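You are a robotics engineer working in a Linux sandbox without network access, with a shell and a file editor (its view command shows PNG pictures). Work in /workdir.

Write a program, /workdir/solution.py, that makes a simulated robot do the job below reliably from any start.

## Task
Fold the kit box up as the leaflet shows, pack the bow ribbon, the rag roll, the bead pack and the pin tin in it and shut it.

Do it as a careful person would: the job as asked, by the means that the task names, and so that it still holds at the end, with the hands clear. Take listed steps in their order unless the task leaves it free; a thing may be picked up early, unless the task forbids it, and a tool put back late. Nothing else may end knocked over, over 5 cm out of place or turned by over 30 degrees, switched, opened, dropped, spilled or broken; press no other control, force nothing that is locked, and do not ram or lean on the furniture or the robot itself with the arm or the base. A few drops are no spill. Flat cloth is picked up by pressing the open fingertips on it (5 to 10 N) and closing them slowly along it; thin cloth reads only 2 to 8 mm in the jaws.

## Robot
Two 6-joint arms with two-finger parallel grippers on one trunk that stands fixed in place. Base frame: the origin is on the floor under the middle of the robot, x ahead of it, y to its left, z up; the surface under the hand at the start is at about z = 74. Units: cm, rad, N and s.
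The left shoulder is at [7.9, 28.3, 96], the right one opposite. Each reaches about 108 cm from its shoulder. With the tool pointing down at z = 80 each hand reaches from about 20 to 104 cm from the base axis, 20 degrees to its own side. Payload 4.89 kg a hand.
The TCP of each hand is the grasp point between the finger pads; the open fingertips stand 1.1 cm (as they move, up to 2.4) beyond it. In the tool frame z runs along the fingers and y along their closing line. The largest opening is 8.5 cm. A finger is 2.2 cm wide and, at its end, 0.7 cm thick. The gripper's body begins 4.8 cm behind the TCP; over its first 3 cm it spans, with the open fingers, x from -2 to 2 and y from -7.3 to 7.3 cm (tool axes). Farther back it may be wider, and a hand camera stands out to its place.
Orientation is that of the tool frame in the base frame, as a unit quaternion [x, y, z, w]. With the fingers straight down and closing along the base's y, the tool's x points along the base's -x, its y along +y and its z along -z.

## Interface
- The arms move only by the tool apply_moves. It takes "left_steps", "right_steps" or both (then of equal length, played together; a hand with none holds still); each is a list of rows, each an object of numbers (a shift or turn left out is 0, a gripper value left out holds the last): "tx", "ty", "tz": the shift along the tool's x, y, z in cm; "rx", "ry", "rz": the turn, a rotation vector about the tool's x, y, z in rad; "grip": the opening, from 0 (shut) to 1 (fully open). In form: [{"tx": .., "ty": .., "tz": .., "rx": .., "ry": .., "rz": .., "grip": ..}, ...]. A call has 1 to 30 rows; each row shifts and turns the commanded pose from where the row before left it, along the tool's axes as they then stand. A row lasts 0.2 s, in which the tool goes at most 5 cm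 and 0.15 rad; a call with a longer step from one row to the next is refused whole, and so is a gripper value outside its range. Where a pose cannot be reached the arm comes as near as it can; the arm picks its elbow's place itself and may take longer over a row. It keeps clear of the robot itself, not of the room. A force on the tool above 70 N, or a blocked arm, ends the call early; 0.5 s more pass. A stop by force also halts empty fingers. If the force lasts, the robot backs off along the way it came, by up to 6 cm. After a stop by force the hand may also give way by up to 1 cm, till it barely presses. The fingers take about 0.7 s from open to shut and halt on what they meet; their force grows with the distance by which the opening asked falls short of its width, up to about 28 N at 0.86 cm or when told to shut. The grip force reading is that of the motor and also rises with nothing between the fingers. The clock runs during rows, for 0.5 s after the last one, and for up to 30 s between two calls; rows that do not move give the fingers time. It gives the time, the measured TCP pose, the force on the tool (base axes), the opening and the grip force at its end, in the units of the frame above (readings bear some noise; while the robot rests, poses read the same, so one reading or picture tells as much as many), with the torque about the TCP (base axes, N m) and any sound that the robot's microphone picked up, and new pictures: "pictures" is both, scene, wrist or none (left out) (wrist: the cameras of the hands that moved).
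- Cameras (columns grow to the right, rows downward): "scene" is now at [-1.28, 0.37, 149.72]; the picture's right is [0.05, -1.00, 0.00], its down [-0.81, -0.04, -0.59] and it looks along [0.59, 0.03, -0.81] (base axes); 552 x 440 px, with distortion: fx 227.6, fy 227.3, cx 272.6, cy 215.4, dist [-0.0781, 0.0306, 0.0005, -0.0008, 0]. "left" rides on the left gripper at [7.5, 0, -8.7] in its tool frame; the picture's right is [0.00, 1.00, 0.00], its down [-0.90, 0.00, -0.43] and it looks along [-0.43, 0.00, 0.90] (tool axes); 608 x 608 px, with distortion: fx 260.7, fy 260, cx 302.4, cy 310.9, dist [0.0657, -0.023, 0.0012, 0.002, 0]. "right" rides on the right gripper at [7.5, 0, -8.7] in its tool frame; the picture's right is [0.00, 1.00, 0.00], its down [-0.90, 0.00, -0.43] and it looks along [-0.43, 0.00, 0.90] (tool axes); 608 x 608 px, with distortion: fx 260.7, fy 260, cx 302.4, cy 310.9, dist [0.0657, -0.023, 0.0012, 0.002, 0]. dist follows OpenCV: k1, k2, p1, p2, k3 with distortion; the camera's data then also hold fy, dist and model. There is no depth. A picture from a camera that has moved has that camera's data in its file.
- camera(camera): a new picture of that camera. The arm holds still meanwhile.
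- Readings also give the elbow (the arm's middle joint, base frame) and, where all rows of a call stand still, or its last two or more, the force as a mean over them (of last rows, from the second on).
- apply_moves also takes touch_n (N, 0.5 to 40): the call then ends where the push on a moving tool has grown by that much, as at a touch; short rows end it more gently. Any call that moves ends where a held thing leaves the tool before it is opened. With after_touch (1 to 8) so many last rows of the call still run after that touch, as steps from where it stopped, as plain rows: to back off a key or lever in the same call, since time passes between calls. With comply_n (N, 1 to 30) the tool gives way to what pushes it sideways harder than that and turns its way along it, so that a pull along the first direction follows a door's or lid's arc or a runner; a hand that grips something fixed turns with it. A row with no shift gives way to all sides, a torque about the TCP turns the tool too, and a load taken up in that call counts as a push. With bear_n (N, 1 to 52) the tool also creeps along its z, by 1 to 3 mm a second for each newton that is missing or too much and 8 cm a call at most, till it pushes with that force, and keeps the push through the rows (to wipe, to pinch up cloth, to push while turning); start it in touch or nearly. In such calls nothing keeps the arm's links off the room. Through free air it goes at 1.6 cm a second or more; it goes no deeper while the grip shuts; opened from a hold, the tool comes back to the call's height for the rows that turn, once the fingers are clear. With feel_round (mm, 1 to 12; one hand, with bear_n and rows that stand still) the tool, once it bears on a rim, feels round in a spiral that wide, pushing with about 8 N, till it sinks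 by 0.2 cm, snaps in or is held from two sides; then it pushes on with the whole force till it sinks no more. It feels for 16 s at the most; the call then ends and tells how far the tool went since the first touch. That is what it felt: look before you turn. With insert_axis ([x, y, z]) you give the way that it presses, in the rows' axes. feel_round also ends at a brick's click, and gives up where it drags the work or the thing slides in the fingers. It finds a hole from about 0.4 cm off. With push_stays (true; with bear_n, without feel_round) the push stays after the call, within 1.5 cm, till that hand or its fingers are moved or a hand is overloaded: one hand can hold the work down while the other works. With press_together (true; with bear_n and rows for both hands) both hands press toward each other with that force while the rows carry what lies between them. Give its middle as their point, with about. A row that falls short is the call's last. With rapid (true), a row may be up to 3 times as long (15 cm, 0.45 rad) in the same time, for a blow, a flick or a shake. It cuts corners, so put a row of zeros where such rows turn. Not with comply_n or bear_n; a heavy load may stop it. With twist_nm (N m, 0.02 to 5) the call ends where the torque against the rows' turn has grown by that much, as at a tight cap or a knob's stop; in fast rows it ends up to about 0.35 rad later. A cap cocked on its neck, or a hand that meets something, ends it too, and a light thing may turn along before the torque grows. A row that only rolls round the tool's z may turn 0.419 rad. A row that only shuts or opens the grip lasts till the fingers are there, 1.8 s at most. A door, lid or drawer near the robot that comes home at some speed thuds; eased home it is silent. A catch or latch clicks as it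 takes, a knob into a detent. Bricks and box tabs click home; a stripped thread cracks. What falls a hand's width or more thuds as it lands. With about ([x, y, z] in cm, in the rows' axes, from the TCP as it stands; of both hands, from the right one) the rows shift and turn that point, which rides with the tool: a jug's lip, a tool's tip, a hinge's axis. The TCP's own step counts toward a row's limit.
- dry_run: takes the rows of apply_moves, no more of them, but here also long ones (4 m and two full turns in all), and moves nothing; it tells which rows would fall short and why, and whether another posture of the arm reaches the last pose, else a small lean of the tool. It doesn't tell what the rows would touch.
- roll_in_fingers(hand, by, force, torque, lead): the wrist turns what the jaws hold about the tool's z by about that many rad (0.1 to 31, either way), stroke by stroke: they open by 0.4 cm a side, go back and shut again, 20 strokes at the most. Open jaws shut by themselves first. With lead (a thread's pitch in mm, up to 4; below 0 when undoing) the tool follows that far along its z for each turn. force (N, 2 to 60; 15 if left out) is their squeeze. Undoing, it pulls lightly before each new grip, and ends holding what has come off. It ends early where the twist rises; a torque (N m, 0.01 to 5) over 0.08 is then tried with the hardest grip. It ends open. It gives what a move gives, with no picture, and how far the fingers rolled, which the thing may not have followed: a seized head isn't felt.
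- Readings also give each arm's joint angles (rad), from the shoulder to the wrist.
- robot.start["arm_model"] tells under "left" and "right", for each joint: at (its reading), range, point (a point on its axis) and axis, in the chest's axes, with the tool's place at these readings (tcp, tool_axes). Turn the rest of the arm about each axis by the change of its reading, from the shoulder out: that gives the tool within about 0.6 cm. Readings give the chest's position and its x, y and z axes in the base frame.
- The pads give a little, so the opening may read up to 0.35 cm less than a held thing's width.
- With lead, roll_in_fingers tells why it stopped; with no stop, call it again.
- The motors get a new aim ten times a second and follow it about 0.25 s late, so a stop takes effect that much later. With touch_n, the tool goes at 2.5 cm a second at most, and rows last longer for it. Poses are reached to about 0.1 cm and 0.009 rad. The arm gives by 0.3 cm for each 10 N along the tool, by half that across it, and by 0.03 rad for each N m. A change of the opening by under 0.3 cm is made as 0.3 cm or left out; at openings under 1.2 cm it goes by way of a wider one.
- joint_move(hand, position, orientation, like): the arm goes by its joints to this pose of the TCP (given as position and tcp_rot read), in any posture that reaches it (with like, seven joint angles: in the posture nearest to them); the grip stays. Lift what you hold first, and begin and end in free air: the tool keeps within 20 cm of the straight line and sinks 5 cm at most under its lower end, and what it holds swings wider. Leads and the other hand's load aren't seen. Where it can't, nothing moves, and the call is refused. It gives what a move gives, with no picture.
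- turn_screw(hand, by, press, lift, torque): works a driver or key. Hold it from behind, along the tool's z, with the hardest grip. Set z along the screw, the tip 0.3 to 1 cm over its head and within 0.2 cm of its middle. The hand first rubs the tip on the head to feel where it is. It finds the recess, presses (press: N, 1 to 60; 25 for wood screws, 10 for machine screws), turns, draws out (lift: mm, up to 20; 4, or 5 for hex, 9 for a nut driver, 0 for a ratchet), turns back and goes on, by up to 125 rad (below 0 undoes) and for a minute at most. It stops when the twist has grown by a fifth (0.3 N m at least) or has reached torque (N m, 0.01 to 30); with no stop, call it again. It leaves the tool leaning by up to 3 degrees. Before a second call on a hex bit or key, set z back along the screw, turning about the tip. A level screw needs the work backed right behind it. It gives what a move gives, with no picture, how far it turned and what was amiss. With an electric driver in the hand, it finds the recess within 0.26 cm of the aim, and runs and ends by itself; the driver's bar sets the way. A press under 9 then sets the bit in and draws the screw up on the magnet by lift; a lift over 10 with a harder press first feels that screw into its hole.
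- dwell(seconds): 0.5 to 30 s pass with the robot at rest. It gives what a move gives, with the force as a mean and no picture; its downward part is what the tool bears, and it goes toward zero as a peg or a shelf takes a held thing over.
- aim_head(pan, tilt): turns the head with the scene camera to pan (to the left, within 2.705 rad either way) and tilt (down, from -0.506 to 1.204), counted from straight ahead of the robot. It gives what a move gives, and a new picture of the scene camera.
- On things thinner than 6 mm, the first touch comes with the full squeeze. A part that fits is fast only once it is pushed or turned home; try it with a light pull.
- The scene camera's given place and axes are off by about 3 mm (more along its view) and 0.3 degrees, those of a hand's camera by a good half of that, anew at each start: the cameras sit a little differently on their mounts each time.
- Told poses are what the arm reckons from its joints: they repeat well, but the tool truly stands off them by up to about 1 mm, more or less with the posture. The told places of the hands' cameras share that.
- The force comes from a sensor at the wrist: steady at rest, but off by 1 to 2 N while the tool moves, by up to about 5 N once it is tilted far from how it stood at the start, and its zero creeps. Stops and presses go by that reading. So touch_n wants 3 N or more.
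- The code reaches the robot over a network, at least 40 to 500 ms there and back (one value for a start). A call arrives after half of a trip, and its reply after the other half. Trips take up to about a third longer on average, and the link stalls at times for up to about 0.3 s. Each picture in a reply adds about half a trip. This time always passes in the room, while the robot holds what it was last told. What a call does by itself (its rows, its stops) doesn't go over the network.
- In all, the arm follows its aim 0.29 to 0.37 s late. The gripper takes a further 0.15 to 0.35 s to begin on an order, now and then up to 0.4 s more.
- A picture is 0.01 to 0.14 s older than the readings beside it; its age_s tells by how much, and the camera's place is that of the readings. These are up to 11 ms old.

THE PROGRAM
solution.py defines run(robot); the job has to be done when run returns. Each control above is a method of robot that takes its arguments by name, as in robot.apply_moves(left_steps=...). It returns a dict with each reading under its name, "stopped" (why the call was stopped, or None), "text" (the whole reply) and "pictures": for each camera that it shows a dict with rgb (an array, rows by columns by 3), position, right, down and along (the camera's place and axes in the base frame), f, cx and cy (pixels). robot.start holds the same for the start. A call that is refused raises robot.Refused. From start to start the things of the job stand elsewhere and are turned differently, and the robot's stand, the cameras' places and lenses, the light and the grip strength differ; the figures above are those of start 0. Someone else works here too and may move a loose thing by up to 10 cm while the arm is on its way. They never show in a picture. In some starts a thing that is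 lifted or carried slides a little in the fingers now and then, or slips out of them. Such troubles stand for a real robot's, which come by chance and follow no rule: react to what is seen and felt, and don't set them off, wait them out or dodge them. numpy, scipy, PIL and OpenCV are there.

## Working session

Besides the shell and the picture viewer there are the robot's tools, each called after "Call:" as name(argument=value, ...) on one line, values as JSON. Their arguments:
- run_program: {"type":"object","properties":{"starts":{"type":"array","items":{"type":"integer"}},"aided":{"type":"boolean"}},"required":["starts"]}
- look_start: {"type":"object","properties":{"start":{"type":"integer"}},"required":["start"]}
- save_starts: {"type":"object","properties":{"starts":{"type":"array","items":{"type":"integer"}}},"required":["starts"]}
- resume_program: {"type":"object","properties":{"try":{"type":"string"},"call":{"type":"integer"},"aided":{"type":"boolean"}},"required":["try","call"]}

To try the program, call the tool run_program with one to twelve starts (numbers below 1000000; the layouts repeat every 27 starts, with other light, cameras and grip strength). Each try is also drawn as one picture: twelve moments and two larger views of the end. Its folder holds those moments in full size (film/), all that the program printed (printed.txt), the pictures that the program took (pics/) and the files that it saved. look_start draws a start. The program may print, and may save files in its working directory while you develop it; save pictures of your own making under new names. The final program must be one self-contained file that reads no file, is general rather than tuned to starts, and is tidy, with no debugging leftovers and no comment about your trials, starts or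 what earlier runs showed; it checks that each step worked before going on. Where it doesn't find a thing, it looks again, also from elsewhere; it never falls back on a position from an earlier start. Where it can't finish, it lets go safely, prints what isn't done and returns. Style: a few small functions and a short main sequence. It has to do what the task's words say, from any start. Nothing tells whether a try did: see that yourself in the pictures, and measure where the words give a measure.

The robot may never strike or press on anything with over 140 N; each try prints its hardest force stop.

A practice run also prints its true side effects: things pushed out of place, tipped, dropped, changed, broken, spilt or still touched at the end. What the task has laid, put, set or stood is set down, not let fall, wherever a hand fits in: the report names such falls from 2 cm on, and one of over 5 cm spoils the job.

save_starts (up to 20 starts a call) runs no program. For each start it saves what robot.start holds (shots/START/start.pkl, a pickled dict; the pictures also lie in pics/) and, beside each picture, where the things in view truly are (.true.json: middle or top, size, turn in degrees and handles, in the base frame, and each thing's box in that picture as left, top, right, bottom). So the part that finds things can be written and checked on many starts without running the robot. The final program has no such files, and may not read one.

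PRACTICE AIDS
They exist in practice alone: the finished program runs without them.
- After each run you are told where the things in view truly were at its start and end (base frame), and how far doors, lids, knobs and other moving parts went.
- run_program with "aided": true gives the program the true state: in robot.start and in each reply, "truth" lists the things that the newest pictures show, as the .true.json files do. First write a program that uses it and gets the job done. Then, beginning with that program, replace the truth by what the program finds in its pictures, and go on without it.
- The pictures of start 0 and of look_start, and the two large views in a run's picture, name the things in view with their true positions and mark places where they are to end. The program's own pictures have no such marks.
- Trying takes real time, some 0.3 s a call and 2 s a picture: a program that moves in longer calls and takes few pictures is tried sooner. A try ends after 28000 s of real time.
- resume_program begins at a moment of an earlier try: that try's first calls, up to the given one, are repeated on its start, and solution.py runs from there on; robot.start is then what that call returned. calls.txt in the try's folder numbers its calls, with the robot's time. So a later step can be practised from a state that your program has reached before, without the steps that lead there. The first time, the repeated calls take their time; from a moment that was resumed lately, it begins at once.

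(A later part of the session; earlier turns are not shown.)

```bash
cd /workdir && cat src/e_fold.py
```

```text
# ---------------------------------------------------------------- side walls, wings and flap

def astride(site, inner, tilt, gap):
    """Jaws across a crease, tilted inward, with the inner fingertip at (out, up) of it."""
    crease, way, axes = site
    R = rot(np.cross(way, Z), tilt) @ axes
    out, up = np.array(inner) + gap / 2 * np.array([cos(tilt), sin(tilt)])
    return crease * [1, 1, 0] + out * way + up * Z + 1.1 * np.sign(np.round(axes[2, 0], 3)) * R[:, 0], R, gap


def stroke(site, length, start, push=0.0):
    """One finger pins the card, the other sticks to a low panel's edge and lifts it as the hand tilts."""
    inset, height = 7.9 - length * cos(start), max(length * sin(start), 0.2)
    poses = [astride(site, (-inset, 0.3), -2, 8.5)]
    for tilt in np.r_[[-2] * 6, np.arange(-2, 20, 1.0)]:
        tip = np.array([-inset, 0.3 + 0.7 * sin(max(tilt, 0))])
        foot = tip + height * np.array([-sin(tilt), cos(tilt)]) - [0, 0.15]
        along, squeeze = foot @ [cos(tilt), sin(tilt)], np.interp(tilt, [-2, 2, 20], [0.6, 1.1, 1.4])
        gap = np.sqrt(along ** 2 + length ** 2 - foot @ foot) - along
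        poses.append(astride(site, tip + [(squeeze + push * sin(tilt)) / 2, -push], tilt, gap - squeeze))
    return poses


def scoop(site, length, start, lead=0.4, sink=0.5):
    """Pinch a panel between its edge and its inner face, so that it stands up in the jaws."""
    height = min(length * sin(start) - 0.3, 2.4)

    def at(angle, gap):
        width = (0.3 + height * cos(angle)) / sin(angle)
        middle = length * cos(angle) + 0.15 * sin(angle) - width / 2
        return astride(site, (middle - gap / 2, length * sin(angle) - height - sink), 0, gap)
    angles = np.arange(start, 90.1, 0.5)
    widths = (0.3 + height * cos(angles)) / sin(angles)
    gaps = np.arange(widths[0] - lead, 1.2, -0.33)
    poses, angle = [at(start, widths[0] + 1.6)] + [at(start, gaps[0] if len(gaps) else 0.0)] * 6, start
    for gap in gaps[1:]:
        poses.append(at(angle, gap))
        angle = np.interp(-gap - lead, -widths, angles)
        poses.append(at(angle, gap))
    return poses + [at(a, 0.0) for a in np.r_[angle, np.linspace(angle, 90, 10)]], length - height - sink / 2


def bend(site, radius, angle):
    """Shut jaws on a panel's faces."""
    return astride(site, (radius * cos(angle), 0.15 + radius * sin(angle)), angle - 90, 0.0)


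def on_edge(site, length, angle, press):
    """Shut fingertips pressed on a panel's edge."""
    press = np.interp(angle, [95, 140], [press, 0.15])
    return astride(site, (length * cos(angle), 0.15 + length * sin(angle) + 0.15 * abs(cos(angle)) - press), 0, 0.0)


def span(name):
    """How far a panel reaches from its crease."""
    return ((PANELS[name].outline - PANELS[name].crease) @ PANELS[name].way).max()


def raising(angles, name, tilt):
    _, middle, way, _ = PANELS[name]
    across, length, jobs = np.cross(Z, way), span(name), []
    for at, camera, lean in itertools.product((0,) if name in WINGS else (0, -3, 3), (1, -1), (-24, -12, 0, 12, 24)):
        site = middle + at * across, way, rot(way, lean) @ upright(camera * across)
        first, *_, last = stroke(site, length, 0)
        poses = [raised(first, 7), first, last, scoop(site, length, 22)[0][0], bend(site, length - 1.6, tilt)]
        jobs.append(Option(abs(lean) / 15 + abs(at) / 10, poses, site))
    return Task(angles, jobs, touched=family(name))


def lift_edge(cell, hand, site, length, start):
    """Make a stroke that bears on the card with about 24 N."""
    first = stroke(site, length, start)[0]
    cell.work(hand, [raised(first, z) for z in (3, 1.2, 0.5, 0.2, -0.1, -0.4, -0.7, -0.9)], step=2)
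    push = 0.9 * np.clip(24 / max(cell.force(hand)[2], 1), 0.7, 1.7)
    cell.work(hand, stroke(site, length, start, push)[1:])
    tip, R, _ = cell.aim[hand]
    cell.move(hand, [(tip + push * Z, R, 8.5)] * 4 + posed([raised(first, 7)], cell.place))


def bend_over(cell, hand, site, length, start, tilt, hold):
    (first, *poses), radius = scoop(site, length, start)
    tilts = [bend(site, radius, angle) for angle in np.linspace(90, tilt, 12)]
    cell.work(hand, [raised(first, 5), raised(first, 1), first], step=2)
    cell.work(hand, poses + tilts[:1] * 2 + tilts)
    cell.wait(hold)
    free = gaping(tilts[0], 4 if tilt > 140 else 6)
    cell.work(hand, tilts[::-2] + tilts[:1] + [free] * 5 + [raised(free, 6)])


def topple(cell, hand, site, length, start, end):
    """Press on a standing panel's edge with about 8 N and drag it inward and down."""
    first = on_edge(site, length, start, 0.35)
    cell.work(hand, [raised(first, 3)] * 5 + [raised(first, 0.8)], step=2)
    idle = cell.force(hand)[2]
    cell.work(hand, [first] * 3, step=0.4)
    press = 0.35 * np.clip(8 / max(cell.force(hand)[2] - idle, 1), 1, 2)
    poses = [on_edge(site, length, angle, press) for angle in np.r_[start, np.linspace(start, end, 28)]]
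    cell.work(hand, poses)
    cell.wait(0.5 if end < 170 else 15)
    cell.work(hand, [raised(pose, 0.5 + press - 0.35) for pose in poses[:5:-3]] + [raised(first, 6)])


def fold_up(cell, name, least, tilt, hold, end):
    """Lift a panel by strokes, bend it over in the jaws, and press it farther if it still springs back too far."""
    length = span(name)
    for _ in range(10):
        if cell.angles[name] >= least:
            return
        choice = approach(cell, raising(cell.angles, name, tilt))
        hand, site, start = choice.hand, choice.job.data, max(cell.angles[name], 0)
        if length * sin(start) < 1.7:
            lift_edge(cell, hand, site, length, start)
            expected = start + 9
        elif start < least - 16 or not end:
            tilt += 1.6 * (least + 6 - start) * (start > least - 16)
            bend_over(cell, hand, site, length, start, tilt, hold)
            expected = 0.6 * (tilt - 15) + hold / 6
        else:
            topple(cell, hand, site, length, start, end)
            expected, end = 0.6 * (end - 15), min(end + 4, 172)
        look(cell, hand, **{name: expected})
    raise Failed(f'the {name} does not stand')


def raise_sides(cell):
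    """The side that is the easier to get at comes first, since the box can only be turned by a standing wall."""
    for name in sorted(SIDES, key=lambda side: -best_slide(cell, [raising(cell.angles, side, 149)])[0]):
        fold_up(cell, name, 82, 149, 30, 160)


# ---------------------------------------------------------------- ears

def pin_options(spots):
    """Open fingertips on the card, leaning about their closing line with the camera on top."""
    options = []
    for (x, y), way, lean in itertools.product(spots, range(0, 360, 30), (10, 25, 38)):
        R = rot(np.cross(Z, heading(way)), lean) @ upright(-heading(way))
        pose = np.array([x, y, 0.3 + 1.1 * sin(lean)]) - 1.1 * cos(lean) * heading(way), R, 8.0
        options.append(Option(lean / 100, [raised(pose, 7), pose]))
    return options


def pin(cell, hand, pose):
    """Press the card onto the table; the push stays while the other hand works."""
    cell.work(hand, [raised(pose, 1.5), raised(pose, 0.05)], step=2)
    cell.move(hand, [cell.aim[hand]] * 8, bear_n=25, push_stays=True, insert_axis=(pose[1].T @ -Z).tolist())


def ear_grip(name, angles, turn, camera, lean):
    """Jaws on an ear's faces, with the fingers along its crease."""
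    _, crease, way, _ = PANELS[name]
    out = np.sign(crease[0]) * X
    grip = crease + 5.2 * way, rot(Z, lean) @ np.column_stack([camera * way, np.cross(-out, camera * way), -out]), 0.0
    return carried([grip], *folded(name, {**upheld(angles), name: turn}))[0]


def turning_in(angles, name, over):
    jobs = []
    for camera, lean in itertools.product((1, -1), (0, 15, -15)):
        path = [ear_grip(name, angles, turn, camera, lean) for turn in np.linspace(angles[name], over, 24)]
        above, clear = (backed(gaping(ear_grip(name, angles, turn, camera, lean), 3), 7) for turn in (angles[name], 97))
        jobs.append(Option(abs(lean) / 15, [above] + path[::4] + [path[-1], clear], path))
    pins = pin_options(itertools.product((-4, 4), (-17.5, 19, 27)))
    return Task(angles, jobs, pins, touched=(name, PANELS[name].parent))


def fold_ear(cell, name, over=157):
    """Roll an ear inward in the jaws, while the other hand keeps the box from turning along."""
    corner = PANELS[name].crease * Y + PANELS[PANELS[name].parent].crease * X
    for _ in range(4):
        start = cell.angles[name]
        if start >= 88:
            return
        _, _, hand, job, hold = approach(cell, turning_in(cell.angles, name, over))
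        path, end = job.data, int(np.interp(97, [start, over], [0, 23]))
        pin(cell, OTHER[hand], hold.poses[1])
        cell.work(hand, [gaping(path[0], 3)] + path[:1] * 5, step=2)
        lifted = [raised(turned(pose, corner, X, 1.5 * np.sign(corner[1])), 0.25) for pose in path]
        cell.work(hand, lifted)
        cell.wait(12)
        free = gaping(path[end], 3)
        cell.work(hand, lifted[:end:-1] + [path[end]] + [free] * 4 + [backed(free, 7)])
        cell.work(OTHER[hand], [raised(hold.poses[1], 1.5), hold.poses[0]], step=2)
        look(cell, hand, **{name: 0.65 * (over - 15)})
        over = min(over + 5, 167) if cell.angles[name] > 70 else over
    if cell.angles[name] < 88:
        raise Failed(f'the {name} does not stay in')


# ---------------------------------------------------------------- front and back wall

def tipping(angles, wall):
    """The grip is high and near the pivot and bears on the table, so that the box tips even if it slips in the jaws."""
    _, pivot, ahead, _ = PANELS[wall]
    axis, turns, jobs = np.cross(Z, ahead), np.linspace(0, 92, 31), []
    for name, camera, lean in itertools.product(SIDES, (1, -1), (45, 53, 35, 25)[:4 if wall == 'front' else 2]):
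        _, crease, way, _ = PANELS[name]
        R, t = folded(name, upheld(angles))
        grip = R @ (crease + 2.9 * way + 7.5 * ahead) + t, R @ np.column_stack([camera * Y, np.cross(-way, camera * Y), -way]), 0.0
        grip = turned(grip, grip[0], R @ Z * np.sign(R[0, 2] * axis[0]), -lean)
        path = [raised(turned(grip, pivot, axis, turn), -min(turn / 50, 0.25)) for turn in turns]
        jobs.append(Option(abs(lean - 45) / 30, [gaping(shifted(backed(grip, 2), 4.5 * R @ way), 3)] + path[::6], path))
    tips = [(rot(axis, turn), pivot - rot(axis, turn) @ pivot) for turn in np.r_[0, turns[::6]]]
    return Task(angles, jobs, touched=SIDES + EARS + (wall,), footing=np.r_[FOOTING, PANELS[wall].outline], tips=tips)


def tip_over(cell, wall, least):
    """Hold a side wall and tip the box onto its front or back wall, so that the table folds that wall."""
    for _ in range(4):
        if cell.angles[wall] >= least:
            return
        _, _, hand, (_, (above, *_), path), _ = approach(cell, tipping(cell.angles, wall))
        free = gaping(path[0], 3)
        cell.work(hand, [backed(free, 2), free] + path[:1] * 6, step=2)
        cell.work(hand, path[1:])
        cell.wait(20)
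        cell.work(hand, path[::-1] + [free] * 5 + [backed(free, 2), above])
        look(cell, hand, **{wall: 38})
    if cell.angles[wall] < least - 6:
        raise Failed(f'the {wall} wall does not rise')


def on_inner(front, top, inner, along, lift):
    return on_panel('inner', dict(zip(ROLL, (front, top, inner))), np.array([0, -15.14 - along, -lift]))


def finger_on(state, camera):
    """state: the three creases, distance along the inner wall, lift off it, lean, gap, finger (-1 outer, 1 inner)."""
    *spot, lean, gap, finger = state
    turn = rot(X, -lean)
    return on_inner(*spot) - finger * gap / 2 * turn @ Y, turn @ upright(camera * X), gap


def gripping(front, top, inner, along=3.3, gap=0):
    return front, top, inner, along, -0.15, front + top + inner - 90, gap, 0


def squeezing(front, top, inner, less):
    """One fingertip on the inner wall and one on the front wall, equally far from their fold."""
    line = on_inner(front, top, inner, 3.5, 0) - on_panel('front', {'front': front}, np.array([0, -11, 0]))
    return front, top, inner, 3.5, -0.2, -np.degrees(np.arctan2(line[2], line[1])), norm(line) - less, 1


# States of the front wall and the hand, and the rows to each, till the inner wall hangs in the box.
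ROLLING = [(gripping(88, 12, 12), 12), (gripping(91, 35, 29), 10), ((91, 35, 29, 3.3, 0, 65, 0.3, -1), 1),
           ((91, 36, 30, 3.3, 0, 64, 3, -1), 8), ((91, 42, 33, 3.3, 0, 20, 3, -1), 10), ((91, 45, 35, 3.3, 0, -15, 3, -1), 8),
           ((91, 45, 35, 3.3, 0, -15, 0, -1), 10), ((91, 45, 35, 3.3, 0, 0, 0, 1), 5), ((91, 45, 38, 3.3, 0, -2, 3, 1), 10),
           ((90, 90, 25, 3.3, -0.3, 18, 3, 1), 10), ((90, 70, 15, 3.3, 0, 0, 3, 1), 8), ((90, 70, 15, 3.3, 0, -2, 6.5, 1), 10),
           ((90, 72, 16, 3.3, 0, -35, 6.5, 1), 8), (squeezing(90, 76, 18, 0.2), 4), (squeezing(90, 90, 35, 0.5), 8),
           (squeezing(90, 90, 60, 0.5), 8)]


def pinching(camera, height, gap):
    return np.array([0, -8.82 + max(gap - 1, 0) / 2, height]), upright(camera * X), gap


def rolling_in(angles):
    now = [angles[name] for name in ROLL]
    states = [gripping(*now, 9, 3), gripping(*now, gap=3), gripping(*now)] + [state for state, _ in ROLLING]
    jobs = [Option(0, [finger_on(state, camera) for state in states], camera) for camera in (1, -1)]
    return Task(angles, jobs, touched=ROLL + EARS[:2])


def roll_in(cell):
    """Roll the inner wall over the ears, pinch it against the front wall and press its tabs into their slots."""
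    for _ in range(3):
        if locked(cell.angles):
            return cell.angles.update(dict.fromkeys(SIDES + EARS[:2] + ROLL, 90.0))
        tip_over(cell, 'front', 35)
        _, _, hand, (_, (_, around, grip, *_), camera), _ = approach(cell, rolling_in(cell.angles))
        cell.work(hand, [around] + [grip] * 5, step=2)
        state = gripping(*(cell.angles[name] for name in ROLL))
        for key, n in ROLLING:
            cell.work(hand, [finger_on(s, camera) for s in between([state, key], n)])
            state = key
        cell.work(hand, [pinching(camera, z, 3.2) for z in (2.2, 2.2, 2.2, 1.5, 0.9, 0.9)]
                  + [pinching(camera, 0.8, gap) for gap in (2.8, 2.4, 2, 1.6, 1.2, 0, 0, 0, 0, 0, 0)])
        shut = pinching(camera, 0.8, 0)
        for lean in (0, 0, 6, -6, 0, 6, -6, 0):
            if cell.reply[hand + '_finger_gap'] > 1.15:
                cell.work(hand, [turned(shut, shut[0], X, lean)] * 12)
        cell.work(hand, [gaping(shut, 5)] * 4 + [raised(gaping(shut, 5), 9)])
        top = np.array([0, -8.7, 4.0]), upright(camera * X), 0.0
        cell.work(hand, [raised(top, 5)] * 4 + [raised(top, 2), top, top, raised(top, 7)], step=0.7)
        look(cell, hand, front=90, top=90, inner=90)
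    raise Failed('the inner wall does not lock')


# ---------------------------------------------------------------- the lid

def lifting_lid(angles):
    states = between([(angles['back'], angles['lid']), (40, 56)], 14) + between([(40, 56), (42, 25)], 7)
    jobs = []
    for wing, camera, lean, y in itertools.product(WINGS, (1, -1), (30, 40, 50, 60), (21, 23, 25)):
        grip = np.array([PANELS[wing].crease[0], y, 0.6 + 1.1 * sin(lean)]), rot(X, -lean) @ upright(camera * Y), 0.0
        path = [raised(carried([grip], *folded('lid', {'back': back, 'lid': lid}))[0], 0.05)
                for back, lid in [(angles['back'], angles['lid'])] + states]
        R, t = folded('lid', {'back': 42, 'lid': 25})
        path.append(turned(path[-1], R @ PANELS[wing].crease + t, R @ np.cross(PANELS[wing].way, Z), 10))
        clear = backed(gaping(path[-1], 3.5), 7)
        jobs.append(Option(lean / 100, [backed(gaping(path[0], 3), 7)] + path[:15:7] + [clear], path))
    return Task(angles, jobs, touched=LID)


def raise_lid(cell):
    """Take the lid by a wing and bend it up, so that it can be pushed from behind."""
    for _ in range(3):
        if cell.angles['back'] + cell.angles['lid'] > 52:
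            return
        _, _, hand, (_, (*_, clear), path), _ = approach(cell, lifting_lid(cell.angles))
        cell.work(hand, [gaping(path[0], 3)] + path[:1] * 5, step=2)
        cell.work(hand, path[1:] + [gaping(path[-1], 3.5)] * 4 + [clear])
        look(cell, hand, back=42, lid=22)
    if cell.angles['back'] + cell.angles['lid'] < 45:
        raise Failed('the lid does not rise')


def leaning(point, lean, aside):
    """Both fingertips against something from behind."""
    turn = rot(X, -lean)
    return point + aside * X + 1.1 * turn @ Y, turn @ upright(Y), 7.0


def behind_lid(state, aside):
    """On the lid's back, or on its top edge while that stands out farther."""
    back, total, along, lean = state
    point, edge = on_panel('lid', {'back': back, 'lid': total - back}, np.array([[0, 14.45 + along, 0], [0, 31.9, 0]]))
    return leaning(np.array([0, max(point[1], edge[1]), point[2]]), lean, aside)


def on_flap(state, camera):
    """The lower fingertip on the flap's outer face, 3 cm from the lid."""
    total, flap, tilt, slack = state
    gap = min(3 * sin(flap) / sin(180 - total + tilt) + slack, 8.5)
    point = on_panel('flap', {'back': 90, 'lid': total - 90, 'flap': flap}, np.array([0, 34.75, 0]))
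    return point + gap / 2 * rot(X, tilt) @ Y, rot(X, tilt) @ upright(camera * X), gap


def on_lid(state, camera):
    total, tilt, gap = state
    point = on_panel('lid', {'back': 90, 'lid': total - 90}, np.array([0, 27.8, 0]))
    return point - gap / 2 * rot(X, tilt) @ Y, rot(X, tilt) @ upright(camera * X), gap


def closing(angles):
    back, total, flap = angles['back'], angles['back'] + angles['lid'], angles['flap']
    keys = [(back, total, 15, 0)] + [key for key in ((62, 90, 14.5, 0), (88, 128, 14.3, 0), (90, 138, 12, 10), (90, 148, 7.5, 20))
                                     if key[1] > min(total + 5, 147)]
    pins = []
    for aside in (0, 2.5, -2.5):
        push = [behind_lid(state, aside) for state in keys[:1] + between(keys, 7)]
        first, stop = shifted(push[0], 1.5 * Y), leaning(np.array([0, 9.35, 4.3]), 15, aside)
        pins.append(Option(abs(aside) / 5, [backed(first, 6), first, push[-1], stop], push))
    tuck = [(148, flap, 30, 2), (151, flap + 6, 30, 2), (151, 85, 30, 2), (151, 108, 30, 1), (160, 108, 30, 0.4), (168.5, 108, 30, 0.3)]
    jobs = []
    for camera in (1, -1):
        poses = [on_flap(state, camera) for state in tuck]
        down = [on_lid(state, camera) for state in between([(168.5, 30, poses[-1][2]), (170, 15, 5.2), (175, 8, 5.5), (181.5, 8, 5.5)], 7)]
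        block, paths = (np.array([0, -10.1, 3.5]), poses[0][1], 0.0), ([on_flap(state, camera) for state in tuck[:1] + between(tuck, 7)], down)
        jobs.append(Option(0, [backed(block, 8), block, backed(poses[0], 6)] + poses + down[-1:] + [raised(down[-1], 7)], paths))
    return Task(angles, jobs, pins, touched=ROLL, held=LID)


def back_out(cell, hand, path):
    """Go back along a path from where the hand was stopped."""
    at = norm(stack(posed(path, cell.place))[0] - cell.aim[hand][0]).argmin()
    cell.work(hand, path[at::-1], step=2)


def push_lid(cell, hand, ready, block, above, push):
    """Push the lid over from behind, while a fingertip at the front wall keeps the box from sliding off."""
    cell.work(hand, [backed(block, 2), block], step=2)
    cell.work(OTHER[hand], push[:-7])
    cell.work(hand, [ready, above])
    cell.work(OTHER[hand], push[-7:])
    cell.angles.update(back=90, lid=58)
    return measure(cell, [cell.view(hand), cell.view(OTHER[hand])], {}) or unmoved(cell, hand, 0.4)


def tuck_in(cell, hand, above, tuck, down, stop):
    """Bend the flap in behind the front wall and press the lid down, while the other hand backs the box."""
    rear = OTHER[hand]
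    cell.work(hand, tuck[:8], step=2)
    cell.work(rear, [shifted(stop, Y + 4 * Z), shifted(stop, Y), stop], step=2)
    cell.work(hand, tuck[8:22])
    tucked = cell.work(hand, tuck[22:] + down[:-4], touch_n=10)
    if tucked:
        cell.work(hand, down[-4:])
    cell.work(rear, [shifted(stop, Y), shifted(stop, 8 * Y + Z)], step=2)
    if tucked:
        cell.wait(30)
        cell.work(hand, [raised(down[-1], 1)], step=0.2)
        cell.work(hand, [raised(down[-1], 7)], step=1)
    else:
        back_out(cell, hand, [above] + tuck + down)
    return tucked


def shut_lid(cell):
    for _ in range(3):
        if cell.angles['back'] + cell.angles['lid'] > 175:
            return
        raise_lid(cell)
        _, _, hand, (_, (ready, block, above, *_), (tuck, down)), (_, (behind, first, _, stop), push) = approach(cell, closing(cell.angles))
        if not push_lid(cell, hand, ready, block, above, [first] + push):
            cell.work(OTHER[hand], push[::-1] + [first, behind])
        elif tuck_in(cell, hand, above, tuck, down, stop):
            look(cell, hand, back=88, lid=91, flap=89)
            continue
        look(cell, hand, back=50, lid=40, flap=72)
    raise Failed('the lid does not stay shut')
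```

```bash
cd /workdir && cat src/c_rig.py src/g_main.py src/z_dev.py exp.py
```

```text
# ---------------------------------------------------------------- moving and planning

Option = namedtuple('Option', 'cost poses data', defaults=[None])
Rated = namedtuple('Rated', 'score room spheres option')
Choice = namedtuple('Choice', 'score room hand job other')


class Task:
    """The ways to do a step: options for one hand, and maybe pins for the other, all in the box frame.

    The touched panels are no obstacles for the working fingers, the held ones for neither hand.  The footing
    needs the table under it, and tips holds the box's own turn and shift at each pose.
    """

    def __init__(self, angles, jobs, pins=(), touched=(), held=(), footing=FOOTING, hands=tuple(SIDE), tips=()):
        self.jobs, self.pins, self.footing, self.hands, self.tips = jobs, pins, footing, hands, tips
        self.card, self.untouched = (standing(card_points(angles, [n for n in PANELS if n not in skip]), tips)
                                     for skip in (held, (*held, *touched)))


def standing(points, all_of_them=False):
    return cKDTree(np.r_[NOTHING, points if all_of_them else points[points[:, 2] > 0.8]])


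def parking(hand, swing):
    way = heading(swing * SIDE[hand])
    return shoulder(hand) + 44 * way + 9 * Z, upright(-way), 8.5


class Cell:
    """The robot with its commanded poses, and what is known of the box and the things round it."""

    def __init__(self, robot):
        self.robot, self.reply, self.dice, self.unseen = robot, robot.start, np.random.default_rng(0), {}
        self.aim = {hand: self.measured(hand) for hand in SIDE}
        self.mounts, self.trust = {camera: np.zeros(6) for camera in ('scene', *SIDE)}, np.eye(12) / 0.18 ** 2
        self.place, self.board, self.angles = (TABLE * Z, 0.0), None, dict.fromkeys(PANELS, 0.0)
        self.table, self.fixtures, self.things, self.goods = rectangle(-200, 200, -200, 200), cKDTree(STAND), {}, {}

    def measured(self, hand):
        R = Rotation.from_quat(self.reply[hand + '_tcp_rot']).as_matrix()
        gap = float(np.clip(self.reply[hand + '_finger_gap'], 0, 8.5))
        return self.reply[hand + '_position'] + tip_length(gap) * R[:, 2], R, gap

    def force(self, hand):
        return np.array(self.reply[hand + '_wrist_force'], float)

    def avoid(self, **things):
        """Note the points of things that the arms keep clear of."""
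        self.things.update(things)
        self.fixtures = cKDTree(np.concatenate([STAND, *self.things.values()]))

    def view(self, camera):
        self.reply = {**self.reply, **self.robot.camera(camera=camera)}
        return self.shown(camera)

    def shown(self, camera):
        arms = np.concatenate([arm_spheres(hand, [self.measured(hand)])[0][0] for hand in SIDE])
        return View(camera, self.reply['pictures'][camera], arms, self.mounts[camera])

    def wait(self, seconds):
        self.reply = self.robot.dwell(seconds=seconds)

    def rows(self, hand, poses, step):
        """Rows for apply_moves, each with the number of the pose that it leads to."""
        for k, ((tip0, R0, gap0), (tip1, R1, gap1)) in enumerate(zip([self.aim[hand]] + poses, poses)):
            shift = tip1 - tip_length(gap1) * R1[:, 2] - tip0 + tip_length(gap0) * R0[:, 2]
            turn = Rotation.from_matrix(R0.T @ R1).as_rotvec()
            n = 1 + int(max(norm(shift) / step, norm(turn) / 0.145))
            for i in range(n):
                axes = R0 @ Rotation.from_rotvec(turn * i / n).as_matrix()
                values = np.r_[axes.T @ shift / n, turn / n, gap1 / 8.5]
                yield k, dict(zip(('tx', 'ty', 'tz', 'rx', 'ry', 'rz', 'grip'), map(float, values)))

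    def move(self, hand, poses, step=4.5, holding=False, **options):
        """Go through poses of the base frame; tells whether the last one was reached."""
        numbers, rows = zip(*self.rows(hand, poses, step))
        for i in range(0, len(rows), 30):
            self.reply = self.robot.apply_moves(**{hand + '_steps': list(rows[i:i + 30])}, **options)
            done = not self.reply['stopped'] and 'out of reach' not in self.reply['text']
            if not done:
                break
        if done and 'bear_n' not in options:
            self.aim[hand] = poses[-1]
            return True
        tip, R, gap = self.measured(hand)
        self.aim[hand] = tip + (tip_length(poses[-1][2]) - tip_length(gap)) * R[:, 2], R, poses[-1][2]
        lost = re.search(r'row (\d+).*left the tool', self.reply['text'])
        if lost and not holding:
            return self.move(hand, poses[numbers[min(i + int(lost[1]), len(rows) - 1)]:], step, **options)
        return done

    def work(self, hand, poses, step=4.5, **options):
        """Go through poses of the box frame; tells whether the last one was reached."""
        return self.move(hand, posed(poses, self.place), step, **options)

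    def room(self, hand, poses, place, card, untouched, tips=(), load=0.0):
        """Spheres of the arm at poses of the base frame, and at each pose its least margin."""
        spheres, joints = arm_spheres(hand, poses)
        local = unplaced(spheres, place)
        for k, (R, t) in enumerate(tips):
            local[k::len(tips)] = (local[k::len(tips)] - t) @ R
        sizes, heights = RADII.copy(), spheres[..., 2] - TABLE
        sizes[TIPS] += load - 1
        things = self.fixtures.query(spheres, distance_upper_bound=9)[0] - sizes
        walls = np.hstack([tree.query(part, distance_upper_bound=7.5)[0]
                           for tree, part in zip((untouched, card), np.split(local, [2 * len(FINGER)], 1))]) - sizes
        brink = np.where(heights[:, TIPS] < 1.5, depth_inside(self.table, spheres[:, TIPS]) - 1, 9)
        return spheres, np.min([joints, things.min(1), 3 * walls.min(1), 3 * (heights - sizes)[:, TIPS.stop:].min(1), brink.min(1)], 0)

    def route(self, hand, goal, load=0.0):
        """Poses that lead through free air to a pose of the base frame, or None."""
        start, card = self.aim[hand], standing(card_points(self.angles))
        other = arm_spheres(OTHER[hand], [self.aim[OTHER[hand]]])[0]
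        spheres, room = self.room(hand, [goal], self.place, card, card, load=load)
        if apart(spheres, other)[0] < 0.5 or room[0] < -1:
            return None
        dice, best = self.dice, (-0.7, None)
        for attempt in range(250):
            stops = [start, goal]
            if attempt:
                direct, spread = [start] + blend(hand, start, goal), 3 + attempt / 12
                at = np.sort(dice.choice([0, 0, 0.25, 0.5, 0.75, 1, 1], dice.integers(1, 3)))
                lift = spread * dice.uniform(-0.3, 1.3) * Z
                stops[1:1] = [shifted(direct[round(t * (len(direct) - 1))], lift + dice.normal(0, spread / 2, 3) * [1, 1, 0])
                              for t in at]
            path = [pose for a, b in zip(stops, stops[1:]) for pose in blend(hand, a, b) + [b]]
            spheres, room = self.room(hand, [start] + path, self.place, card, card, load=load)
            room = np.minimum(room, apart(spheres, other) - 1)
            gone = np.r_[0, np.cumsum(norm(np.diff(spheres, axis=0)).max(1))]
            wanted = np.min([room[0] + gone / 8, room[-1] + (gone[-1] - gone) / 8, 0 * gone + 2], 0)
            best = max(best, ((room - wanted).min(), path), key=lambda item: item[0])
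            if best[0] > -0.15:
                break
        return best[1]

    def travel(self, hand, goal):
        """Go through free air to a pose of the base frame; the other arm makes way if it has to."""
        path, other = self.route(hand, goal), OTHER[hand]
        nearby = [shifted(self.aim[other], by + 12 * SIDE[other] * k * Y) for k in (1, 0) for by in (8 * Z, 18 * Z, 10 * (X + Z))]
        for aside in [parking(other, swing) for swing in (25, 55, 85, 115)] + nearby:
            if path is None:
                way = self.route(other, aside)
                path = way and self.move(other, way) and self.route(hand, goal) or None
        if path is None or not self.move(hand, path + [goal] * 2):
            raise Failed(f'the {hand} arm finds no free way')

    def ranked(self, hand, options, place, card, untouched, tips=()):
        if not options:
            return []
        poses = posed([pose for option in options for pose in option.poses], place)
        spheres, room = self.room(hand, poses, place, card, untouched, tips)
        wraps = np.abs(np.diff(wrist_roll(hand, *stack(poses)).reshape(len(options), -1))).max(1, initial=0) > np.pi
        rooms = room.reshape(len(options), -1).min(1) - 9 * wraps
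        rated = [Rated(min(room, 2.5) - option.cost, room, s, option)
                 for option, s, room in zip(options, np.split(spheres, len(options)), rooms) if room > -1]
        return sorted(rated, key=lambda item: -item.score)

    def idle(self, hand, place, n):
        """Options for a hand with nothing to do: stay, or swing aside."""
        poses = [self.aim[hand]] + [parking(hand, swing) for swing in (25, 55, 85, 115)]
        return [Option(0.05 * k, posed([pose], inverse(place)) * n) for k, pose in enumerate(poses)]

    def choose(self, task, place):
        """The hand, its job and the other hand's part with the most room all round."""
        best = Choice(-9, -9, None, None, None)
        support = 9 if task.footing is None else depth_inside(self.table, placed(task.footing, place)).min() + 1
        for hand in task.hands if support > -1 else ():
            jobs = self.ranked(hand, task.jobs, place, task.card, task.untouched, task.tips)
            others = jobs and self.ranked(OTHER[hand], task.pins or self.idle(OTHER[hand], place, len(task.tips) or 1),
                                          place, task.card, task.card, task.tips)
            for job, other in itertools.product(jobs[:30], others[:200]):
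                room, cost = min(job.room, other.room, support, 2.5), job.option.cost + other.option.cost
                if room - cost > best.score:
                    room = min(room, apart(job.spheres, other.spheres).min() - (1 if task.pins else 3))
                    best = max(best, Choice(room - cost, room, hand, job.option, other.option), key=lambda item: item.score)
        return best

    def bring(self, choice):
        """Take both hands to the first poses of their parts."""
        if choice.room < -0.3:
            raise Failed('there is no room for the hands')
        for hand, option in [(OTHER[choice.hand], choice.other), (choice.hand, choice.job)] * 2:
            goal = posed(option.poses[:1], self.place)[0]
            if norm(goal[0] - self.aim[hand][0]) + np.abs(goal[1] - self.aim[hand][1]).max() + abs(goal[2] - self.aim[hand][2]) > 0.01:
                self.travel(hand, goal)


# ---------------------------------------------------------------- the job

def stand_clear(cell):
    """Open both hands and take them away."""
    for hand in SIDE:
        tip, R, gap = cell.aim[hand]
        if tip[2] < TABLE + 20:
            free = tip, R, min(gap + 2, 8.5)
            cell.move(hand, [free] * 4 + [backed(free, 8)], step=2)
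    for hand in SIDE:
        path = cell.route(hand, parking(hand, 25))
        if path:
            cell.move(hand, path)


def persist(cell, step, details):
    """Do a step; after a failure stand back, look again and take it up anew."""
    for tries_left in (2, 1, 0):
        try:
            if tries_left < 2:
                stand_clear(cell)
                if step is not survey:
                    look(cell, 'right')
            return step(cell, *details)
        except (Failed, cell.robot.Refused):
            if not tries_left:
                raise


def run(robot):
    cell = Cell(robot)
    steps = [('find the kit', survey, ()), ('raise the sides', raise_sides, ())]
    steps += [(f'turn the {name} in', fold_ear, (name,)) for name in EARS]
    steps += [('roll the front wall in', roll_in, ())]
    steps += [(f'raise the {name}', fold_up, (name, 88, 146, 0.5, 168)) for name in WINGS]
    steps += [('bend the flap', fold_up, ('flap', 58, 132, 0.5, 0)), ('raise the back wall', tip_over, ('back', 28)),
              ('pack the goods', pack, ()), ('shut the lid', shut_lid, ())]
    for k, (_, step, details) in enumerate(steps):
        try:
            persist(cell, step, details)
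        except (Failed, robot.Refused) as reason:
            print(f'Stopped because {reason}. Not done:', ', '.join(name for name, _, _ in steps[k:]))
            break
    stand_clear(cell)


# ---------------------------------------------------------------- DEV
import pickle, sys, time
np.set_printoptions(precision=1, suppress=True, linewidth=200)
TRUE, RECORD, VERBOSE = {}, [], ('tuck_in', 'push_lid')
TNAME = {'front': 'front wall', 'top': 'wall top', 'inner': 'inner wall', 'back': 'back wall', 'flap': 'lid flap', 'left wing': 'left lid wing', 'right wing': 'right lid wing'}
PIVOT = {'base': (0, 0), 'front': (0, -9.16), 'top': (0, -14.46), 'inner': (0, -15.14), 'back': (0, 9.16), 'lid': (0, 14.45), 'flap': (0, 31.75), 'left side': (-10.15, 0), 'right side': (10.15, 0), 'left wing': (-9.7, 23.1), 'right wing': (9.7, 23.1),
 'left front ear': (-12.88, -8.82), 'right front ear': (12.88, -8.82), 'left back ear': (-12.88, 8.82), 'right back ear': (12.88, 8.82)}
SHORT = {n: ''.join(w[0] for w in n.split()) if ' ' in n else n[:2] for n in PANELS}
def tname(n): return 'kit box' if n == 'base' else 'kit box ' + TNAME.get(n, n)
_shown = Cell.shown
def shown(self, camera):
    v = _shown(self, camera); tr = self.reply.get('truth') or []
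    if isinstance(tr, dict): tr = tr.get('things', [])
    v.truth = {t['name']: t for t in tr}; TRUE.update(v.truth); v.time = self.reply['time']
    return v
Cell.shown = shown
def true_state(cell, views):
    new = {}
    for v in views: new.update(v.truth)
    angles = dict(cell.angles); known = {n: new[tname(n)]['now'] for n in PANELS if n != 'base' and tname(n) in new}
    angles.update(known); P, Q = [], []
    for n, (parent, crease, way, _) in PANELS.items():
        t = new.get(tname(n))
        if t: P.append(on_panel(parent or 'base', angles, np.array([*PIVOT[n], 0.15]))[:2]); Q.append(t.get('pivot', t['centre'])[:2])
    if len(P) < 3: return None, angles, known
    P, Q = np.array(P), np.array(Q); p, q = P - P.mean(0), Q - Q.mean(0)
    yaw = np.degrees(np.arctan2((p[:, 0] * q[:, 1] - p[:, 1] * q[:, 0]).sum(), (p * q).sum()))
    yaw = cell.place[1] + (yaw - cell.place[1] + 180) % 360 - 180
    return (np.r_[Q.mean(0) - rot(Z, yaw)[:2, :2] @ P.mean(0), TABLE], yaw), angles, known
def record(kind, cell, views, **more):
    RECORD.append(dict(kind=kind, place=cell.place, angles=dict(cell.angles), mounts=dict(cell.mounts), board=cell.board, leaflet=cell.things.get("leaflet"), table=cell.table, time=cell.reply['time'],
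        views=[(v.name, {k: x for k, x in v.lens.items() if k != 'rgb'}, v.arms, v.truth) for v in views], **more))
    pickle.dump(RECORD, open('record.pkl', 'wb'))
def say(cell, *a): print('[%.0f]' % cell.reply['time'], *a, flush=True)
_move = Cell.move
def move(self, hand, poses, step=4.5, holding=False, **options):
    done = _move(self, hand, poses, step, holding, **options)
    extra = [l for l in self.reply['text'].split('\n') if l and not l.startswith(('time', 'left_', 'right_', 'chest', 'head', 'left joints', 'right joints')) and not l.startswith('stops so far')]
    if 'touch_n' not in options: extra = [l for l in extra if 'changed by as much' not in l]
    f = sys._getframe(1); f = f.f_back if f.f_code.co_name in ('work', 'move') else f
    if extra and ('bear_n' not in options or not done): say(self, '   !', hand, f.f_code.co_name, f.f_lineno, ' | '.join(extra)[:200], self.force(hand) @ rot(Z, self.place[1]))
    elif norm(self.force(hand)) > 45 or f.f_code.co_name in VERBOSE: say(self, '   ! force', hand, f.f_code.co_name, f.f_lineno, self.force(hand) @ rot(Z, self.place[1]), 'gap %.1f' % self.reply[hand + '_finger_gap'])
    return done
Cell.move = move
_approach = approach
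def approach(cell, task):
    c = _approach(cell, task); say(cell, sys._getframe(1).f_code.co_name, c.hand, 'room %.1f cost %.1f' % (c.room, c.job.cost)); return c
_slide = slide
def slide(cell, step):
    say(cell, 'slide', step); goal = stepped(cell.place, step); _slide(cell, step)
    say(cell, '   short by', (goal[0] - cell.place[0])[:2], '%.0f' % (goal[1] - cell.place[1]))
def changes(a, b): return ' '.join('%s=%.0f' % (SHORT[n], b[n]) for n in PANELS if abs(a[n] - b[n]) > 2)
_measure, _fit, _unmoved, _note_goods, _transfer, SCORES = measure, fit, unmoved, note_goods, transfer, []
def fit(*a):
    out = _fit(*a); SCORES.append(out[0]); return out
def measure(cell, views, expected):
    before, old = cell.place, {**cell.angles, **{n: -99 for n in expected}}; SCORES.clear()
    place, angles, known = true_state(cell, views)
    record('measure', cell, views, expected=expected, true=(place, known), trust=cell.trust)
    ok = _measure(cell, views, expected); err = ''
    if place:
        d = np.r_[unplaced(cell.place[0], place)[:2], cell.place[1] - place[1]]
        err = ' '.join('%s:%.0f/%.0f' % (SHORT[n], cell.angles[n], a) for n, a in known.items() if abs(cell.angles[n] - a) > 3.5) + (' OFF %s' % d if norm(d * [1, 1, 0.4]) > 0.3 else '')
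    say(cell, '      ', changes(old, cell.angles) if ok else 'NO FIT', 'moved %.1f %.1f %.1f' % (*unplaced(cell.place[0], before)[:2], cell.place[1] - before[1]), 's', *['%.2f' % s for s in SCORES], '|| ' + err if err else '')
    return ok
def unmoved(cell, hand, least=0.5):
    ok = _unmoved(cell, hand, least); views = [cell.shown(hand)]; place, angles, known = true_state(cell, views)
    record('glance', cell, views, true=(place, known))
    if not ok: say(cell, '   glance says moved', place and (place[0] - cell.place[0])[:2])
    return ok
def note_goods(cell, view, near):
    old = dict(cell.goods); _note_goods(cell, view, near); record('goods', cell, [view], near=near, goods=dict(cell.goods)); out = []
    for n, p in cell.goods.items():
        t = view.truth.get(n)
        if old.get(n) is not p: out.append(n.split()[-1][:3] + ('*' if packed(cell, n) else '') + (' err %s' % (p[0] - t['centre'])[:2] if t and norm((p[0] - t['centre'])[:2]) > 0.6 else '') + (' jump %.1f' % norm(old[n][0] - p[0]) if n in old and norm(old[n][0] - p[0]) > 1.3 else ''))
    say(cell, '   goods', sys._getframe(1).f_code.co_name, ', '.join(out))
def transfer(cell, hand, take, path, put, width):
    _transfer(cell, hand, take, path, put, width); say(cell, 'transfer', hand, width, 'gap %.1f' % cell.reply[hand + '_finger_gap'], 'high %.1f' % (cell.aim[hand][0] - put[0])[2], cell.force(hand))
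_stand_clear = stand_clear
def stand_clear(cell):
    import traceback
    say(cell, 'END', sys._getframe(1).f_code.co_name, FAILS[-1:], changes(dict.fromkeys(PANELS, 0), cell.angles), 'cpu %.0f' % time.process_time()); _stand_clear(cell)
import builtins, os
LOG = open('log.txt', 'w') if os.path.basename(sys.argv[0]) != '-c' and not os.path.exists('src') else sys.stdout
def say(cell, *a): print('[%.0f]' % cell.reply['time'], *a, flush=True, file=LOG)
def restore(robot, run):
    cell = Cell(robot); past = [r for r in pickle.load(open(f'/workdir/runs/{run}/record.pkl', 'rb')) if r['time'] <= robot.start['time'] + 0.5]
    last = [r for r in past if r['kind'] == 'measure'][-1]
    cell.place, cell.angles, cell.board, cell.mounts = last['true'][0] or last['place'], {**last['angles'], **last['true'][1]}, last['board'], last['mounts']; cell.trust = last.get('trust', cell.trust)
    for r in past:
        for v in r['views']: TRUE.update(v[3])
    leaf = TRUE.get('box leaflet')
    cell.avoid(board=placed(sheet(BOARD + 0.9 * Z), cell.board), goods=placed(sheet(rectangle(-3, 3, -15.5, 15.5, 3.4)), cell.board))
    if 'leaflet' in last: cell.avoid(leaflet=last['leaflet']); cell.table = last['table']; cell.avoid(walls=wall_points(cell.table))
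    return cell
def traced(cell, hand, poses, every=2, step=4.5, tag='', pics=()):
    for i in range(0, len(poses), every):
        cell.work(hand, poses[i:i + every], step)
        got = unplaced(cell.measured(hand)[0], cell.place) - poses[i:i + every][-1][0]
        say(cell, tag, i, cell.force(hand) @ rot(Z, cell.place[1]), 'tq', 100 * np.array(cell.reply[hand + '_wrist_torque']) @ rot(Z, cell.place[1]), 'gap %.2f ff %.0f' % (cell.reply[hand + '_finger_gap'], cell.reply[hand + '_finger_force']), 'off mm', 10 * got)
        if i in pics:
            v = cell.view(hand); say(cell, '    ', {SHORT[n]: round(v.truth[tname(n)]['now']) for n in PANELS if n != 'base' and tname(n) in v.truth})
FAILS = []
Failed.__init__ = lambda self, *a: (FAILS.append(a[0]), print('      failed:', a[0], [sys._getframe(k).f_code.co_name for k in (1, 2, 3)], file=LOG, flush=True))[0]
def state(cell, hand, tag):
    v = cell.view(hand); t = {n: v.truth.get(tname(n), {}).get('now') for n in ROLL + SIDES + EARS[:2]}
    place = true_state(cell, [v])[0]
    say(cell, tag, ' '.join('%s=%.0f' % (SHORT[n], a) for n, a in t.items() if a is not None), 'F', cell.force(hand) @ rot(Z, cell.place[1]), 'gap %.2f ff %.0f' % (cell.reply[hand + '_finger_gap'], cell.reply[hand + '_finger_force']),
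        'box', place and np.r_[unplaced(place[0], cell.place)[:2], place[1] - cell.place[1]], 'z %.2f' % (v.truth['kit box']['centre'][2] if 'kit box' in v.truth else 0))
def which(robot):
    return {839: '088_start52', 955: '088_start36', 912: '088_start31'}[round(robot.start['time'])]
def run(robot):
    name = which(robot); cell = restore(robot, name); hand = 'right'
    past = [r for r in pickle.load(open(f'/workdir/runs/{name}/record.pkl', 'rb')) if r['kind'] == 'glance' and r['time'] <= robot.start['time'] + 1][-1]
    cell.place, cell.angles = past['place'], past['angles']
    camera = int(np.sign((cell.aim[hand][1][:, 0] @ rot(Z, cell.place[1]))[0]))
    _, around, grip, *_ = [j for j in rolling_in(cell.angles).jobs if j.data == camera][0].poses
    state(cell, hand, 'start')
    cell.work(hand, [around] + [grip] * 5, step=2); state(cell, hand, 'grip')
    now = gripping(*(cell.angles[name] for name in ROLL))
    for k, (key, n) in enumerate(ROLLING):
        cell.work(hand, [finger_on(s, camera) for s in between([now, key], n)]); now = key; state(cell, hand, 'key %d %s' % (k, np.array(key[:3])))
    cell.work(hand, [pinching(camera, z, 3.2) for z in (2.2, 2.2, 2.2, 1.5, 0.9, 0.9)]); state(cell, hand, 'down')
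    cell.work(hand, [pinching(camera, 0.8, gap) for gap in (2.8, 2.4, 2, 1.6, 1.2, 0, 0, 0, 0, 0, 0)]); state(cell, hand, 'pinch')
    shut = pinching(camera, 0.8, 0)
    for lean in (0, 0, 6, -6, 0, 6, -6, 0):
        if cell.reply[hand + '_finger_gap'] > 1.15:
            cell.work(hand, [turned(shut, shut[0], X, lean)] * 12); state(cell, hand, 'wiggle %d' % lean)
    cell.work(hand, [gaping(shut, 5)] * 4); state(cell, hand, 'open')
    cell.work(hand, [raised(gaping(shut, 5), 9)]); state(cell, hand, 'up')
    top = np.array([0, -8.7, 4.0]), upright(camera * X), 0.0
    cell.work(hand, [raised(top, 5)] * 4 + [raised(top, 2), top, top], step=0.7); state(cell, hand, 'press')
    cell.work(hand, [raised(top, 7)], step=0.7); state(cell, hand, 'end')
```

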